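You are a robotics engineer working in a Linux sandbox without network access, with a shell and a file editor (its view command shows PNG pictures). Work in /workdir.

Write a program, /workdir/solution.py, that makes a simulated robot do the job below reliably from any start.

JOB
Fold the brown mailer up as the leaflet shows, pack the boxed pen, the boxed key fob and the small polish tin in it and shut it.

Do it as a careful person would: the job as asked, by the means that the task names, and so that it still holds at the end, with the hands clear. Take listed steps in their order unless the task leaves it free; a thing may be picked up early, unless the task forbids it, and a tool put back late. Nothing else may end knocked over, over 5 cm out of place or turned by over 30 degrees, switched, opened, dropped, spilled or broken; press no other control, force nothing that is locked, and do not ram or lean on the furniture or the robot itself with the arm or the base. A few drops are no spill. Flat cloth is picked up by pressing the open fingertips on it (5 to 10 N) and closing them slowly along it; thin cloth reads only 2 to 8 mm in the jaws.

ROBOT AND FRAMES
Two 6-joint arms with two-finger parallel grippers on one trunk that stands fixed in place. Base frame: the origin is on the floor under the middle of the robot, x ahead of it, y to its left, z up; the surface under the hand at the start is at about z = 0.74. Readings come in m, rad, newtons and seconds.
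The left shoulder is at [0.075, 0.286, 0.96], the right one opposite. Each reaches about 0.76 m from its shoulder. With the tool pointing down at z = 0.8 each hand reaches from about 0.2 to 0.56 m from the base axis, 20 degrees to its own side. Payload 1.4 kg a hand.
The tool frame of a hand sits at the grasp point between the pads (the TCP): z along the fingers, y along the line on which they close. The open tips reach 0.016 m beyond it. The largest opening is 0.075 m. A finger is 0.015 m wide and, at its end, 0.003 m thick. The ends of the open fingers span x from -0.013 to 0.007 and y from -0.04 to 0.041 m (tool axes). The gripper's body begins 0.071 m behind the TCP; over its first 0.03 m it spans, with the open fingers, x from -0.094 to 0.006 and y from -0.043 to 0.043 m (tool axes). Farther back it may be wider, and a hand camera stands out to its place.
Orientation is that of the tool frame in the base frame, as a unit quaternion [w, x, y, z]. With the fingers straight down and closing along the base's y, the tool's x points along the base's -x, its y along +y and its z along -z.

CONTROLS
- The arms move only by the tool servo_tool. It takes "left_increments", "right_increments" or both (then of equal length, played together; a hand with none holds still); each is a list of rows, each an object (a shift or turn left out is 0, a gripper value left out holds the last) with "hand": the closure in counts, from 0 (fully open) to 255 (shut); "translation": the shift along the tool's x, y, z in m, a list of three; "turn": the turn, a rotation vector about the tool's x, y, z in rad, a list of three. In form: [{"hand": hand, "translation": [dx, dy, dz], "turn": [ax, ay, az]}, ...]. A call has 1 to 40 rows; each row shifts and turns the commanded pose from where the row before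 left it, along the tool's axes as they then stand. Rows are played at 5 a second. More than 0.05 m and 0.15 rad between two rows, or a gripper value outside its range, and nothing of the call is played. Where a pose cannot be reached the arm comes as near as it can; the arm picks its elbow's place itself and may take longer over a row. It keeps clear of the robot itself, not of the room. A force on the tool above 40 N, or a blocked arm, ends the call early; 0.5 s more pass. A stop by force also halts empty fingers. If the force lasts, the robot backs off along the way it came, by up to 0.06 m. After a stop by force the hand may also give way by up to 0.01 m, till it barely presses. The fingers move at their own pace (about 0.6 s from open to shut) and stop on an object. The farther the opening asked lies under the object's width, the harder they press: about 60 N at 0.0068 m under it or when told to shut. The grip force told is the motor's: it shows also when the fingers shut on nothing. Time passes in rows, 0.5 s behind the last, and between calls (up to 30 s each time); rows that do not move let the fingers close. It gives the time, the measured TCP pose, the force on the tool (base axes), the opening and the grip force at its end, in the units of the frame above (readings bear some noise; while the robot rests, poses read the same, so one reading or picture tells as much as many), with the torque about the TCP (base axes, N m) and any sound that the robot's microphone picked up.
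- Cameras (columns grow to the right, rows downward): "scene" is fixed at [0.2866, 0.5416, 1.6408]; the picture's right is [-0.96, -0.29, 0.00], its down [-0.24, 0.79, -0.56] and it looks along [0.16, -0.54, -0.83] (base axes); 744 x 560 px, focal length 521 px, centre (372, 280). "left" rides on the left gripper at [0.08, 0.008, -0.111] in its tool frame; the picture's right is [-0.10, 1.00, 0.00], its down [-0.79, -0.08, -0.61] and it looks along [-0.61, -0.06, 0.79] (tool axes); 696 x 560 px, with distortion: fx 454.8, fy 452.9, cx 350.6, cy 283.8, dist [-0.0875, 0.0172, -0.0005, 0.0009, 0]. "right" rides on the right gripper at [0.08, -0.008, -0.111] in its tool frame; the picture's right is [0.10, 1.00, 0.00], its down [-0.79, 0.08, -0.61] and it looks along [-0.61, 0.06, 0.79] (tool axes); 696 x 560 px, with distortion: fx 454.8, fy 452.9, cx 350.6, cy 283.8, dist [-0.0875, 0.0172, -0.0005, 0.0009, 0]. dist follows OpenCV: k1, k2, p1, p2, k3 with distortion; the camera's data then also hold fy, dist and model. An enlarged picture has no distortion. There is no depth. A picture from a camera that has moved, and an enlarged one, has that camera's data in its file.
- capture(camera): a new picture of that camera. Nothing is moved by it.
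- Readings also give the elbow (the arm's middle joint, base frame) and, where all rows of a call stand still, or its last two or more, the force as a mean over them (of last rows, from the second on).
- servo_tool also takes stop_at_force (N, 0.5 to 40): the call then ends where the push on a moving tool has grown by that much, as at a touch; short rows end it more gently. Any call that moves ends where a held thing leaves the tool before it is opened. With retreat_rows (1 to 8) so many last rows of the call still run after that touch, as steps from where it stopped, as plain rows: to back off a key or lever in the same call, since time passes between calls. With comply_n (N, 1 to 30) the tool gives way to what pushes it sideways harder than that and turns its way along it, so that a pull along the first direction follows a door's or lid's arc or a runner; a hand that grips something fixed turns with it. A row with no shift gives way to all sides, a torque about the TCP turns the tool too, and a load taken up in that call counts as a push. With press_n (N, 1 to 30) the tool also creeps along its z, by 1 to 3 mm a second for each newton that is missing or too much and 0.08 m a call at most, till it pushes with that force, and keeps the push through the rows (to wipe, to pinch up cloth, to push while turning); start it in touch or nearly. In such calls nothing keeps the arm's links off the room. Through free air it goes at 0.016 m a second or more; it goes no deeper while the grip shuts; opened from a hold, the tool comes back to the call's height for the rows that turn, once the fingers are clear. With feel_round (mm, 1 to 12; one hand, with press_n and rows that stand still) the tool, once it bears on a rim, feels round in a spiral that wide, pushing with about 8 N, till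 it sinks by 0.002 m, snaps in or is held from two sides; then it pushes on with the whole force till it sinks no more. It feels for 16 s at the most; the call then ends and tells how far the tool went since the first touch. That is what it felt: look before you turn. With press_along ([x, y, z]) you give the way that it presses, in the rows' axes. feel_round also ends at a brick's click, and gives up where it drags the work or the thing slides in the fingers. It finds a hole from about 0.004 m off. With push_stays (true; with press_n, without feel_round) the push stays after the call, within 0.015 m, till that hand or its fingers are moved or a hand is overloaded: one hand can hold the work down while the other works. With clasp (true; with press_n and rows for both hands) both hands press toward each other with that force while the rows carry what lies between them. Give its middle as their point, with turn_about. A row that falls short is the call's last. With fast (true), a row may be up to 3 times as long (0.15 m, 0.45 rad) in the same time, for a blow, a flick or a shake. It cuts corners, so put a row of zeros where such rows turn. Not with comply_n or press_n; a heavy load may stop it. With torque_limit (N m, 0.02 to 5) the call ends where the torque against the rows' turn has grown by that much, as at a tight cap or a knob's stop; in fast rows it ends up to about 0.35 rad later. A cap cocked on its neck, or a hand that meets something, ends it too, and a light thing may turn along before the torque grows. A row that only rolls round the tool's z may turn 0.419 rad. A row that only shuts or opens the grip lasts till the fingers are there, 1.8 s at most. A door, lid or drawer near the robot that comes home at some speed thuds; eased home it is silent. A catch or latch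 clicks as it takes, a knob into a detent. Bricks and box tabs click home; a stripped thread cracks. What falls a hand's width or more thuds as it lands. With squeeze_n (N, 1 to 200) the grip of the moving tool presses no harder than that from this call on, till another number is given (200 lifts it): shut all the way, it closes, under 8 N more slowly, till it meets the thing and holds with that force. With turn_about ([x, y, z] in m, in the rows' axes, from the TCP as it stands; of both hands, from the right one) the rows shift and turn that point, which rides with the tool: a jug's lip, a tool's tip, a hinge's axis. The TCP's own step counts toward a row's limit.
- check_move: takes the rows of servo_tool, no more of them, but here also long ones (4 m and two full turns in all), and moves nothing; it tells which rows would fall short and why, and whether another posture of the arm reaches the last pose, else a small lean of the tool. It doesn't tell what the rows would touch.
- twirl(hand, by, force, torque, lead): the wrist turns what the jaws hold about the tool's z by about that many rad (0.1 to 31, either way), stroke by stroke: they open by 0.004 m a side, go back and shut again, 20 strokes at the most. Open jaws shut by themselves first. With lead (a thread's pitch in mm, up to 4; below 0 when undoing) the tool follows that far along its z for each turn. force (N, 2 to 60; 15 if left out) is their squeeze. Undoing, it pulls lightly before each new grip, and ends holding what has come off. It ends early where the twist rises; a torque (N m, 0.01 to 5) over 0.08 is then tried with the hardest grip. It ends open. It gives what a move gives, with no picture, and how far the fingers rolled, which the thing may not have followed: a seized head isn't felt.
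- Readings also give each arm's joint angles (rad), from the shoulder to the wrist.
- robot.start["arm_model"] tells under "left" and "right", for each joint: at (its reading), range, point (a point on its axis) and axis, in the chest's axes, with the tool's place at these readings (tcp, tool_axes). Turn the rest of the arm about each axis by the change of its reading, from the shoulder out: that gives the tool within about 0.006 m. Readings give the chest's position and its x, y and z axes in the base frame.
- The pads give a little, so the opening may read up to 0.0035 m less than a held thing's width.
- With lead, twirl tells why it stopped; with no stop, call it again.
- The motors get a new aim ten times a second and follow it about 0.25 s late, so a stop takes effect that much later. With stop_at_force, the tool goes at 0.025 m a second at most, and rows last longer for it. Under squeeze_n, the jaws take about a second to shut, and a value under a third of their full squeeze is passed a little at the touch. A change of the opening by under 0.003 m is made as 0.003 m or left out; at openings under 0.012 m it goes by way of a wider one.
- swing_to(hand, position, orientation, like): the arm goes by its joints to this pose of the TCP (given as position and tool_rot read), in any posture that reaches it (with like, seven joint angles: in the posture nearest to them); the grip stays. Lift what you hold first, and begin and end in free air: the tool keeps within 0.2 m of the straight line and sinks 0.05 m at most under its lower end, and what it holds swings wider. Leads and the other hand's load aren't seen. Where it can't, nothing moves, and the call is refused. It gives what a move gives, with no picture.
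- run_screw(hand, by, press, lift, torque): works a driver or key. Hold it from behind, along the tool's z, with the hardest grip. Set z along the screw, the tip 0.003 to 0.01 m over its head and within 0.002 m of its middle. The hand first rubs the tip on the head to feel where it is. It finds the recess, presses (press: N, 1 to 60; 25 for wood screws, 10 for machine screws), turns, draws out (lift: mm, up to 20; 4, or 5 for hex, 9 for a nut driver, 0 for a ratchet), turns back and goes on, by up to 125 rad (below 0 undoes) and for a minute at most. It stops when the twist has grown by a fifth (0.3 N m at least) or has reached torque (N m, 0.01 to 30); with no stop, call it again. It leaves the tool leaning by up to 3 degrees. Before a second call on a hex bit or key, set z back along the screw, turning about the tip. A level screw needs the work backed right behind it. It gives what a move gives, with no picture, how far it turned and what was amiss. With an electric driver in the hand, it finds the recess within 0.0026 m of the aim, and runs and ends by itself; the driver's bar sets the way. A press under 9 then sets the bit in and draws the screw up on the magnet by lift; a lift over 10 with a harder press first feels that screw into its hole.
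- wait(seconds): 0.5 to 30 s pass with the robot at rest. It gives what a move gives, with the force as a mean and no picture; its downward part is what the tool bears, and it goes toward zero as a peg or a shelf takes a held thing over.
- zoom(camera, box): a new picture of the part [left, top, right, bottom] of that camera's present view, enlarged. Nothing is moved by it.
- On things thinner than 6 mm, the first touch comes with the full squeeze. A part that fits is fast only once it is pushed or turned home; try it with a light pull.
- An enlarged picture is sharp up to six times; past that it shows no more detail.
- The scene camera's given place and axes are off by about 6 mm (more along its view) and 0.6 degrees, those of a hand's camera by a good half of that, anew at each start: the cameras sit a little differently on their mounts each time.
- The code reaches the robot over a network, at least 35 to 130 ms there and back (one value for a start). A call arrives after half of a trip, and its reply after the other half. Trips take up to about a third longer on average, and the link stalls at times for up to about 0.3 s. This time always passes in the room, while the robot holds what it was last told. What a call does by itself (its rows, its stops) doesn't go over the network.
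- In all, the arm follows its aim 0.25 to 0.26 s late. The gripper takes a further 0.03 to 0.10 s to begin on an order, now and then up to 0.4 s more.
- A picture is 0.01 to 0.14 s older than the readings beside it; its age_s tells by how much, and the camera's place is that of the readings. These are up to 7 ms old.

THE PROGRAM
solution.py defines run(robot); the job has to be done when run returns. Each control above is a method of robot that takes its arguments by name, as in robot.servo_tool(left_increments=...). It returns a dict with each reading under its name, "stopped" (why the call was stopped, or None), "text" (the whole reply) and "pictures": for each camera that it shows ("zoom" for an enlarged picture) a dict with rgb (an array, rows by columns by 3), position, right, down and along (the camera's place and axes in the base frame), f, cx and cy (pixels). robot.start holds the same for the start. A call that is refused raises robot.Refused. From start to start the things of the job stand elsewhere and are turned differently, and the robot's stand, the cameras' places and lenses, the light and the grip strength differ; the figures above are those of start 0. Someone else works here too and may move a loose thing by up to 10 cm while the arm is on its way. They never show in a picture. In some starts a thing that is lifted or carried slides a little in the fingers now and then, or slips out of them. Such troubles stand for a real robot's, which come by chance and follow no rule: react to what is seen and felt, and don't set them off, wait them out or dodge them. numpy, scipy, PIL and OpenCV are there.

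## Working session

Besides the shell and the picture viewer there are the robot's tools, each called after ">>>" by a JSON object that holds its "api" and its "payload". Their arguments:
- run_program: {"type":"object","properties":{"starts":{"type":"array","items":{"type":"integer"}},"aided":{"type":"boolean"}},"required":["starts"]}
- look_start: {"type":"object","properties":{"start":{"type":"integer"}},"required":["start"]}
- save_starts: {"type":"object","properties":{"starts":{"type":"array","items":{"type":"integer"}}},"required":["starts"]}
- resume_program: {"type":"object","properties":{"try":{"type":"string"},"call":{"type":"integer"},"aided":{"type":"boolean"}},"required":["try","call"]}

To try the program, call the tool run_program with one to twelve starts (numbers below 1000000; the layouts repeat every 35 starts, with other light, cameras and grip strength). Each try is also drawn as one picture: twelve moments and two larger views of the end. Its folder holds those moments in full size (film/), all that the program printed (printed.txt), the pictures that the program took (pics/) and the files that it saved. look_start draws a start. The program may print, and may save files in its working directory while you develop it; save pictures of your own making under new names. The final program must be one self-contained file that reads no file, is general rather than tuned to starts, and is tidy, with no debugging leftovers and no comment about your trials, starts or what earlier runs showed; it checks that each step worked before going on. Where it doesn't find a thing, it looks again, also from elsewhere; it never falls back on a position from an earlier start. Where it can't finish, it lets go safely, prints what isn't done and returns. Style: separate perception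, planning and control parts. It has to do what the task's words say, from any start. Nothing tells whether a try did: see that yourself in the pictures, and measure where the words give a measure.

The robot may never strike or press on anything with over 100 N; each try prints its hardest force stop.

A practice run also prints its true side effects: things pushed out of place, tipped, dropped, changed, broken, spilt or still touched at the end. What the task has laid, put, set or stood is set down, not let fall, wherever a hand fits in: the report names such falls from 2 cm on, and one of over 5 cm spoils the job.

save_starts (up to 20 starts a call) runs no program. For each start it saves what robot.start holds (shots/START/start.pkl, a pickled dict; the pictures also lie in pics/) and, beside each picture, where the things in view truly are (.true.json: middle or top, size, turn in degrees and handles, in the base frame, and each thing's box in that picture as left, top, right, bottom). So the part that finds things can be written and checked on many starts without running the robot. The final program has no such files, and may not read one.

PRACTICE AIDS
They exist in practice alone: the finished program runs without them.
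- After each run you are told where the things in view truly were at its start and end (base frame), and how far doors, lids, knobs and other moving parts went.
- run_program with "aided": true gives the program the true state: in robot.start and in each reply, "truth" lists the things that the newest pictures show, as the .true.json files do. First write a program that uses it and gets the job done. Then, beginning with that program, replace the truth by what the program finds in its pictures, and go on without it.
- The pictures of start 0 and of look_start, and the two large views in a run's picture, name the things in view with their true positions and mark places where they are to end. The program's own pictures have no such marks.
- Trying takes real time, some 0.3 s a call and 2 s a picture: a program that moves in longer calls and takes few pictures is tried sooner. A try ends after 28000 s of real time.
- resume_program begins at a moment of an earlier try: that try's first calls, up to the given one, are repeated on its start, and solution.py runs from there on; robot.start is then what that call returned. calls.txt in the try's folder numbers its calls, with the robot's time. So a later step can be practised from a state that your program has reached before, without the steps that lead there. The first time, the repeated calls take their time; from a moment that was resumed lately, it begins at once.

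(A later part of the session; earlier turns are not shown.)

```bash
cd /workdir; wc -l src/*.py dev/*.py; ls runs | tail -20; for n in 3 4 6 7 8 12 22 1 10 21 11 13 14 16 2 5 15 18 19 20; do echo "$n: $(tail -1 /tmp/dry$n.txt 2>/dev/null | cut -c1-150)"; done; ps aux | grep dry | head
```

```text
    80 src/box.py
   210 src/ctl.py
   226 src/geo.py
   481 src/job.py
   847 src/moves.py
   252 src/plan.py
     2 src/see.py
    47 dev/dry.py
     4 dev/ed.py
    36 dev/feas.py
    66 dev/kin.py
   159 dev/lab.py
    30 dev/layouts.py
    61 dev/model.py
     9 dev/mont.py
    10 dev/top.py
   121 dev/vis.py
  2641 total
075_start17
076_start17
077_start17
078_start17
079_start17
080_start17
081_start17
082_start17
083_start17
084_start17
085_start17
086_start0
086_start17
086_start9
087_start0
087_start15
087_start17
087_start2
087_start5
087_start9
3: 
4: 
6: DONE
7: DONE
8: DONE
12: DONE
22: DONE
1: DONE
10: DONE
21: DONE
11: DONE
13: DONE
14: DONE
16: DONE
2: DONE
5: DONE
15: DONE
18: 
19: DONE
20: 
agent    13187  0.0  0.0   4320  2644 ?        S    20:26   0:00 grep dry
```

```bash
cd /workdir; cat src/job.py
```

```text
from ctl import *
from vis import find_blank, fit_flat, find_tips, fit_mount
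# ======================================================================================================================
# Control: finding out where things are
# ======================================================================================================================

PARKED = {'left': pose(rot(Z, 0.9) @ rot(Y, -0.3) @ axes(-Z, -X), [0.29, 0.58, 0.97]),
          'right': pose(rot(Z, -0.2) @ rot(Y, -0.3) @ axes(-Z, -X), [0.36, -0.4, 0.97])}


def fit_chain(chain, mount, sightings):
    """Joint offsets and base pose that best explain where the camera was seen to be."""
    spread = np.repeat([0.015, 0.05, 0.012, 0.008], 3)
    joints, cameras, weights = map(np.array, zip(*sightings))

    def misfit(values):
        chain.offset = values[:6] * spread[:6]
        chain.base = shift(chain.points[0]) @ twist(values[6:] * spread[6:]) @ shift(-chain.points[0])
        errors = inv(cameras) @ chain.tool(joints) @ mount
        errors = np.c_[errors[:, :3, 3], rotvec(errors[:, :3, :3])]
        return np.r_[values, (weights @ errors[..., None]).ravel()]

    return misfit(least_squares(misfit, np.zeros(12), loss='soft_l1', f_scale=2, max_nfev=30).x)[12:].reshape(-1, 6)


class Watcher:
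    """Takes pictures from good places and keeps the world up to date with them."""

    def __init__(self, robot):
        self.world = World()
        self.body = Body(robot, self.world)
        self.arms = self.body.arms

    def park(self, hand):
        self.body.travel(hand, PARKED[hand])

    def calibrate(self, hand):
        arm, place = self.arms[hand], self.world.place
        options = [ranked(Gaze(hand, self.world, apply(place, [x, y * SIGN[hand], 0]), arm.mount, (0.24, 0.3), 45, 0.12),
                          self.arms[OTHER[hand]].spheres())
                   for x, y in ((0, 0.1), (0.12, 0.06), (0, -0.05))]
        tools = np.concatenate([gaze.tools[merits > 0.8] for gaze, merits in options])
        joints = arm.chain.solve(tools)[0] * [1.5, 1.5, 1.5, 1, 1, 0.6]
        chosen = [np.linalg.norm(joints - joints.mean(0), axis=1).argmin()]
        while len(chosen) < 7:
            chosen.append(np.linalg.norm(joints[:, None] - joints[chosen], axis=2).min(1).argmax())
        views, postures = [], []
        for k in sorted(chosen, key=lambda k: joints[k, 5]):
            self.body.travel(hand, tools[k], OPEN)
            views.append(self.body.look(hand))
            postures.append(arm.joints)
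            self.record('calibrate', hand)
        tips = find_tips(views, hand)
        arm.mount = arm.mount if tips is None else fit_mount(views[0], tips, hand)
        for coarse in (True, False):
            sightings, info = [], []
            for view, joints in zip(views, postures):
                camera, weight, _, count, share = fit_flat(view, inv(place) @ arm.chain.tool(joints) @ arm.mount, coarse,
                                                           (14, 9, 6, 4, 3, 3) if coarse else (8, 5, 3, 3))
                info.append((count, round(float(share), 2)))
                if count > 50 and share > 0.6:
                    spread = np.linalg.inv(weight + np.eye(6)) + np.diag(np.repeat([0.0007, 0.002], 3) ** 2)
                    sightings.append((joints, place @ camera, np.linalg.cholesky(np.linalg.inv(spread)).T))
            errors = fit_chain(arm.chain, arm.mount, sightings)
        print(hand, tips is not None, info[7:], np.linalg.norm(errors, axis=1), arm.chain.offset / DEG)
        arm.goal = arm.tool
        self.park(hand)

    def go_to_lookouts(self, targets):
        """Take both hands to where their cameras see the points given for each."""
        eyes, others, tools = [self.scene_eye], None, {}
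        for hand in HANDS:
            arm = self.arms[hand]
            tools[hand] = plan_lookout(hand, self.world, targets[hand], arm.mount, arm.joints, eyes, others)
            eyes.append((tools[hand] @ arm.mount)[:3, 3])
            others = arm_spheres(arm.chain, arm.chain.solve(tools[hand])[0], OPEN)
        left = self.arms['left']
        free = apart(arm_spheres(left.chain, left.chain.solve(tools['left'])[0], OPEN), self.arms['right'].spheres()) > 0.06
        for hand in HANDS if free else HANDS[::-1]:
            with suppress(Trouble):
                self.body.travel(hand, tools[hand], OPEN)


# ======================================================================================================================
# Control: the moves
# ======================================================================================================================

class Worker(Watcher):
    """Carries out planned moves."""
    cargo = None

    def approach(self, move, tool, width=None):
        """Go to the start of a move, after parking the other arm if it is in the way."""
        other = OTHER[move.hand]
        if apart(move.swept(), self.arms[other].spheres()).min() < 0.015:
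            self.park(other)
        self.body.travel(move.hand, tool, move.width if width is None else width)

    def hold(self, holder, force=HOLDING):
        place = holder.worlds[0].place
        self.approach(holder, holder.clear(place))
        self.confirm(holder.hand)
        (self.clamp if isinstance(holder, Clamp) else self.press)(holder, place, force)

    def press(self, press, place, force, raised=0.0):
        """Press the mailer on the table, where it may be raised so far."""
        body, hand = self.body, press.hand
        body.go(hand, press.at(place, raised + 0.006))
        body.settle(hand, 0.003, 1)
        body.go(hand, press.at(place, -0.001), step=0.003)
        body.bear(hand, -Z * force)

    def clamp(self, clamp, place, force):
        body, hand = self.body, clamp.hand
        body.settle(hand, 0.003, 1)
        body.go(hand, clamp.at(place, 0.02), clamp.at(place))
        body.settle(hand, 0.002, 1)
        body.pinch(hand, 25)
        self.note('clamped %.4f' % self.arms[hand].width, clamp)
        body.bear(hand, -Z * force / 2)

    def let_go(self, holder):
        body, hand, place = self.body, holder.hand, self.world.place
        body.bear(hand, np.zeros(3))
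        if isinstance(holder, Clamp):
            body.grip(hand, holder.width, squeeze_n=200)
        body.go(hand, holder.at(place, 0.02 if isinstance(holder, Clamp) else 0.009), holder.clear(place))

    def drag(self, goal, *holders):
        """Slide the mailer over the table."""
        start, aims = self.world.place, {}
        for holder in holders:
            self.hold(holder, 5)
        count = int(max(gap(start @ shift(Y * y), goal @ shift(Y * y))[0] for y in (-0.2, 0.2)) / 0.008) + 4
        for holder in holders:
            arm, path = self.arms[holder.hand], [holder.at(place, -0.001) for place in places_between(start, goal, count)]
            pull = arm.load - 0.4 * arm.load[2] * unit(path[-1][:3, 3] - path[0][:3, 3])
            aims[holder.hand] = arm.aims(path + path[-1:], [pull] * count + [arm.load])
        self.body.send(aims)
        for holder in holders * 2:
            self.note('dragged', holder)
            self.body.settle(holder.hand, 0.003, 1)
        self.world.things, self.world.place = self.world.moved(goal).things, goal
        for holder in holders:
            self.let_go(holder)

    def engage(self, move):
        """Bring the finger from its clear pose to the panel."""
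        body, hand = self.body, move.hand
        near, there = move.at(move.world, 0.015), move.at(move.world)
        if move.on_table:
            body.go(hand, shift(Z * 0.005) @ near)
            body.settle(hand)
            body.go(hand, shift(-Z * 0.002) @ near, step=0.003)
            body.bear(hand, -2 * Z)
            body.go(hand, shift(-Z * 0.002) @ there, step=0.003, force=-2 * Z)
            body.bear(hand, move.push(move.start) - Z)
        else:
            body.go(hand, near)
            body.settle(hand, 0.002, 2)
            body.go(hand, there, step=0.004)
            body.bear(hand, move.push(move.start))
        self.note('in', move)

    def sweep(self, move):
        """Follow the panel's arc in stages; returns the angle at which the finger stopped."""
        arm, angles = self.arms[move.hand], [move.start]
        while (left := abs(move.end - angles[-1])) > 1e-6:
            angles.append(angles[-1] + move.way * min(0.008 / np.linalg.norm(move.lever(angles[-1])) / DEG, 6, left))
        for stage in np.array_split(angles[1:], len(angles) // (16 if move.on_table else 6) + 1):
            self.body.follow(move.hand, [move.at(move.loaded(angle)) for angle in stage], [move.push(angle) for angle in stage])
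            error = apply(arm.tool, Z * TIP) - apply(arm.goal, Z * TIP)
            self.note('stage %.0f' % stage[-1], move)
            if isinstance(move, Hook) and error @ move.inward(stage[-1]) > 0.012 or np.linalg.norm(error) > 0.028:
                return stage[-1]
            ahead = move.ahead(stage[-1])
            missing = -(error @ ahead) / arm.give(ahead)
            move.stiffer = np.clip(move.stiffer + 0.7 * missing / move.resistance(stage[-1]), 0.5, 2.2)
        if move.end > 100:
            self.body.settle(move.hand, 0.003, 2)
            self.note('settled', move)
        return move.end

    def withdraw(self, move, peak):
        """Let the panel spring back, and take the finger away."""
        shares, rest = np.linspace(0, 1, 9)[1:], move.relaxed(peak)
        self.body.follow(move.hand, [move.at(move.relaxed(peak, share)) for share in shares],
                         [move.push(peak) * (1 - share) ** 2 for share in shares])
        self.body.go(move.hand, move.at(rest, 0.016), move.clear(rest))
        self.world.folds = rest.folds
        self.note('off', move)

    def start(self, move, holder):
        self.hold(holder)
        self.body.travel(move.hand, move.clear(move.world), move.width)

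    def fold(self, move, holder):
        self.start(move, holder)
        self.engage(move)
        self.withdraw(move, self.sweep(move))
        self.let_go(holder)

    def prop(self, rock, prop, holder):
        """Give the front wall a first bend, so that a finger can get behind it."""
        body, world, level = self.body, self.world, self.world.place
        self.approach(rock, rock.clear(rock.world))
        self.confirm(rock.hand)
        self.engage(rock)
        self.sweep(rock)
        world.place = prop.lifted.place
        body.travel(prop.hand, prop.clear(prop.world), prop.width)
        body.go(prop.hand, prop.at(prop.world, 0.015), prop.at(prop.world))
        body.settle(prop.hand)
        self.note('under', prop)
        self.withdraw(rock, rock.end)
        world.place = rocked(rock.world, 10).place
        body.travel(holder.hand, shift(Z * 0.015) @ holder.clear(level), holder.width)
        self.press(holder, level, HOLDING, 0.015)
        world.place = level
        body.bear(prop.hand, prop.push(prop.start))
        self.withdraw(prop, self.sweep(prop))
        self.let_go(holder)

    def take_by_faces(self, move, squeeze):
        body, hand = self.body, move.hand
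        body.settle(hand, 0.003, 1)
        body.go(hand, move.at(move.world))
        body.pinch(hand, squeeze)
        self.note('grasp %.4f' % self.arms[hand].width, move)

    def tug(self, move, recline=None):
        body, hand, angles = self.body, move.hand, np.linspace(move.start, move.end, 8)
        self.approach(move, move.clear(move.world))
        self.confirm(hand)
        self.take_by_faces(move, 20)
        body.bear(hand, -6 * Z)
        body.follow(hand, [move.at(move.loaded(angle)) for angle in angles], [move.push(angle) for angle in angles])
        self.world.folds = move.loaded(move.end).folds
        self.note('drawn', move)
        if recline:
            body.travel(recline.hand, recline.clear(recline.world), recline.width)
            self.engage(recline)
            self.withdraw(recline, self.sweep(recline))
        body.bear(hand, np.zeros(3))
        body.grip(hand, move.width, squeeze_n=200)
        body.go(hand, move.clear(move.loaded(move.end)))
        self.world.folds[move.name] = (move.start + move.end) / 2 - 3

    def roll(self, move, holder):
        """Roll an inner wall over the ears and pinch the double wall."""
        body, hand, arm = self.body, move.hand, self.arms[move.hand]
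        self.start(move, holder)
        self.engage(move)
        if self.sweep(move) != move.end:
            raise Trouble(f'the {hand} inner wall is stuck')
        body.go(hand, move.astride(0.004), step=0.005)
        body.grip(hand, 0.032)
        body.settle(hand, 0.002)
        self.world.folds = move.loaded(270).folds
        for _ in range(12):
            body.pinch(hand, 60, 12)
            self.note('pinch %.4f' % arm.width, move)
            if arm.width < 0.01:
                break
        else:
            raise Trouble(f'the {hand} inner wall does not go down')
        self.lock(move)
        body.grip(hand, 0.05, squeeze_n=200)
        body.go(hand, shift(Z * 0.075) @ move.astride())
        self.let_go(holder)

    def lock(self, move):
        """Press the pinched double wall down until its tabs click into the floor."""
        body, hand, arm = self.body, move.hand, self.arms[move.hand]
        clicks, arm.contact, outward = body.clicks, HEEL, 3 * SIGN[hand] * self.world.place[:3, 1]
        body.bear(hand, outward)
        body.grip(hand, 0.013)
        body.go(hand, move.astride(-0.002), step=0.003, force=outward)
        for force in LOCKING:
            if body.clicks == clicks or force < LOCKING[-1]:
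                body.bear(hand, outward + move.thrust * force)
                self.note('press %d %.4f' % (force, arm.width), move)
        body.bear(hand, np.zeros(3))
        arm.contact = Z * TIP

    def fold_wing(self, move, holder):
        body, hand = self.body, move.hand
        self.start(move, holder)
        self.engage(move)
        reached = self.sweep(move)
        if reached == move.end:
            path, widths = move.squeezing()
            body.follow(hand, path, width=widths)
            body.pinch(hand, 20)
            self.note('squeezed %.4f' % self.arms[hand].width, move)
            body.follow(hand, path[::-1], width=widths[::-1], squeeze_n=200)
        self.withdraw(move, reached)
        self.let_go(holder)

    def fold_flap(self, move, holder):
        body, hand, rest = self.body, move.hand, move.relaxed(move.end)
        self.start(move, holder)
        self.take_by_faces(move, 25)
        angles = np.linspace(move.start, move.end, 24)
        body.follow(hand, [move.at(move.loaded(angle)) for angle in angles], [move.push(angle) for angle in angles])
        self.note('bent', move)
        body.follow(hand, [move.at(move.relaxed(move.end, share)) for share in np.linspace(0, 1, 9)[1:]])
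        body.grip(hand, move.width, squeeze_n=200)
        body.go(hand, move.clear(rest))
        self.world.folds = rest.folds
        self.let_go(holder)

    def take(self, move):
        body, hand = self.body, move.hand
        self.approach(move, move.above())
        body.settle(hand, 0.002, 2)
        self.confirm(hand, move.name)
        body.go(hand, move.above(0.012))
        body.settle(hand, 0.002, 2)
        body.go(hand, move.tools, step=0.004)
        body.settle(hand, 0.002, 1)
        body.pinch(hand, 10, 9)
        self.note('grasp %.4f' % self.arms[hand].width, move)
        if abs(self.arms[hand].width - ITEMS[move.name][0]) > 0.007:
            raise Trouble(f'the fingers missed the {move.name}')
        self.cargo = move
        del self.world.things[move.name]
        body.go(hand, move.above(), shift(Z * 0.03) @ move.above())

    def put(self, move):
        body, hand = self.body, move.hand
        if apart(move.swept(), self.arms[OTHER[hand]].spheres()).min() < 0.015:
            self.park(OTHER[hand])
        body.travel(hand, move.at(0.095), cargo=move.cargo())
        self.confirm(hand)
        for height in (0.06, 0.02, 0):
            body.go(hand, move.at(height), step=0.006)
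            body.settle(hand, 0.002, 2)
            self.note('down %.4f' % self.arms[hand].width, move)
        body.grip(hand, move.width, squeeze_n=200)
        self.cargo, put = None, inv(self.world.place) @ move.put
        self.world.things[move.name] = Slab.item(move.name, self.world.place @ pose(rot(Z, heading(put)), [*put[:2, 3], CARD]))
        body.go(hand, move.at(0.03), move.at(0.095))

    def pack(self, take, put):
        self.take(take)
        self.put(put)

    def lead(self, move, first, last):
        """Take lid and flap from one state to the next."""
        states = np.linspace(first, last, 7)[1:]
        tools, widths = zip(*(move.at(*state) for state in states))
        forces = np.outer(np.interp(states[:, 1], (60, 115), (0, 1)), 1.5 * self.world.place[:3, 0] - 3 * Z) - Z
        self.body.follow(move.hand, list(tools), forces, widths)
        self.body.settle(move.hand, 0.003, 2 if last[1] > 90 else 1)
        self.world.folds = move.state(*last[:2]).folds
        self.note('stage %.4f %s' % (self.arms[move.hand].width, last[:2]), move)

    def shut(self, move):
        body, hand, states = self.body, move.hand, move.states()
        self.approach(move, move.clear(), OPEN)
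        self.confirm(hand)
        body.settle(hand, 0.003, 1)
        body.go(hand, move.at(*states[0])[0])
        for first, last in zip(states, states[1:]):
            self.lead(move, first, last)
        for angle in (73, 87):
            body.go(hand, move.pressing(angle, move.rear), step=0.002, force=-7 * Z, width=OPEN)
            self.note('down', move)
        body.bear(hand, np.zeros(3))
        body.go(hand, shift(Z * 0.025) @ move.pressing(78, move.rear), shift(Z * 0.025) @ move.pressing(78, 0.04))
        body.go(hand, move.pressing(90, 0.04), step=0.004)
        for force in (6, 12):
            body.bear(hand, -force * Z)
            self.note('press', move)
        body.bear(hand, np.zeros(3))
        body.go(hand, shift(Z * 0.03) @ move.pressing(90, 0.04), move.away())
        self.world.folds = move.state(90, 90).folds

    def break_off(self):
        """After trouble, take the loads off, put back what is carried, and draw both hands out."""
        self.world.place = on_table(*self.world.place[:2, 3], heading(self.world.place))
        for hand, arm in sorted(self.arms.items(), key=lambda each: -each[1].load[2]):
            with suppress(Trouble):
                self.body.bear(hand, np.zeros(3))
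                arm.contact = Z * TIP
                arm.relax()
                if self.cargo and self.cargo.hand == hand:
                    self.body.travel(hand, self.cargo.above())
                    self.body.go(hand, self.cargo.tools, step=0.005)
                if self.world.clearance(arm.spheres()) < 0.015 or self.cargo:
                    width = min(arm.width + 0.025, OPEN) if arm.width > 0.0015 else 0
                    self.body.grip(hand, width, squeeze_n=200)
                    self.body.go(hand, shift(Z * 0.06) @ arm.goal @ shift(-Z * 0.03))
        self.cargo = None


# ======================================================================================================================
# The job
# ======================================================================================================================

class Step:
    """A goal with its test, its planner, its action, and the x, y and yaw of the mailer at which the arms reach best."""

    def __init__(self, goal, done, plan, act, favourite, tries=4, needed=True, good=0.3):
        self.goal, self.done, self.plan, self.act = goal, done, plan, act
        self.favourite, self.tries, self.needed, self.good = favourite, tries, needed, good


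def folded(least, *names):
    return lambda world: sum(world.folds[name] for name in names) >= least


class Job(Worker):
    def steps(self):
        """The steps of the leaflet, with the packing before the last."""
        middle, back, front = (0.41, 0.17, 8), 'back wall', 'front wall'
        yield Step('lift the back wall', folded(25, back), partial(plan_back_wall, peak=90), self.fold, (0.37, 0.18, 25), 7)
        yield Step('lift the front wall', folded(7.5, front), plan_rocking, self.prop, middle, good=0.95)
        yield Step('fold up the back wall', folded(69, back), partial(plan_back_wall, peak=154), self.fold, middle)
        yield Step('fold up the front wall', folded(72, front), partial(plan_front_wall, peak=154), self.fold, middle, 6)
        for side in HANDS[::-1]:
            for ear in (f'{side} back ear', f'{side} front ear'):
                yield Step(f'fold in the {ear}', folded(74, ear), partial(plan_ear, ear, peak=154), self.fold, middle)
        for wall, least in ((back, 80), (front, 83)):
            yield Step(f'set the {wall} upright', folded(least, wall), partial(plan_tug, wall), self.tug, middle, 1, False)
        for side in HANDS[::-1]:
            yield Step(f'fold up the {side} wall', folded(42, *carried(f'{side} outer wall')), partial(plan_side_wall, side),
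                       self.fold, (0.42, 0.17, 0), 7)
        for side in HANDS[::-1]:
            yield Step(f'roll the {side} inner wall over', partial(is_locked, side), partial(plan_roll, side), self.roll,
                       (0.435, 0.17, 3), good=0.5)
        for side, yaw in zip(HANDS[::-1], (0, 18)):
            yield Step(f'fold the {side} lid wing', folded(82, f'{side} lid wing'), partial(plan_wing, side), self.fold_wing,
                       (0.405, 0.17, yaw))
        yield Step('fold the tuck flap', folded(45, 'tuck flap'), plan_flap, self.fold_flap, (0.4, 0.17, 15))
        for name in ITEMS:
            yield Step(f'pack the {name}', lambda world, name=name: name in world.packed(), partial(plan_packing, name),
                       self.pack, (0.37, 0.14, 5), good=0.15)
        yield Step('shut the lid', folded(86, 'lid'), plan_shutting, self.shut, (0.38, 0.16, 10), good=0.5)

    def better_place(self, step, score):
        """A place at which the step goes better than with that score, and the holds for sliding the mailer there."""
        found = None
        for count, place in enumerate(islice(places_near(self.world, step.favourite), 40)):
            if found and (score >= step.good or count > 10):
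                break
            there = step.plan(self.world.moved(place))[0]
            self.note('  place %s %.2f' % (np.r_[place[:2, 3] * 100, heading(place) / DEG], there))
            if there > score + 0.1 and (holders := plan_drag(self.world, place)[1:]):
                score, found = there, (place, *holders)
        return found

    def achieve(self, step):
        """Work towards a goal until the pictures show that it is met."""
        tries, drags, mishaps = 0, 0, []
        while not step.done(self.world):
            if tries == step.tries or len(mishaps) > 5:
                if step.needed:
                    raise Trouble(f'could not {step.goal}' + ''.join(f'; {mishap}' for mishap in mishaps[-1:]))
                return
            score, *moves = step.plan(self.world.but())
            self.tell(step.goal, score, *moves)
            wanting = score < step.good and drags < 1 or not moves and drags < 4
            drag = self.better_place(step, score) if wanting and step.needed else None
            try:
                if drag:
                    drags += 1
                    self.tell('drag', 0, *drag[1:])
                    self.drag(*drag)
                elif moves:
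                    tries += 1
                    step.act(*moves)
                else:
                    tries += 1
                    raise Trouble('the arms find no way')
            except Trouble as mishap:
                self.note('TROUBLE %s' % mishap)
                mishaps.append(mishap)
                self.break_off()
            self.observe()
```

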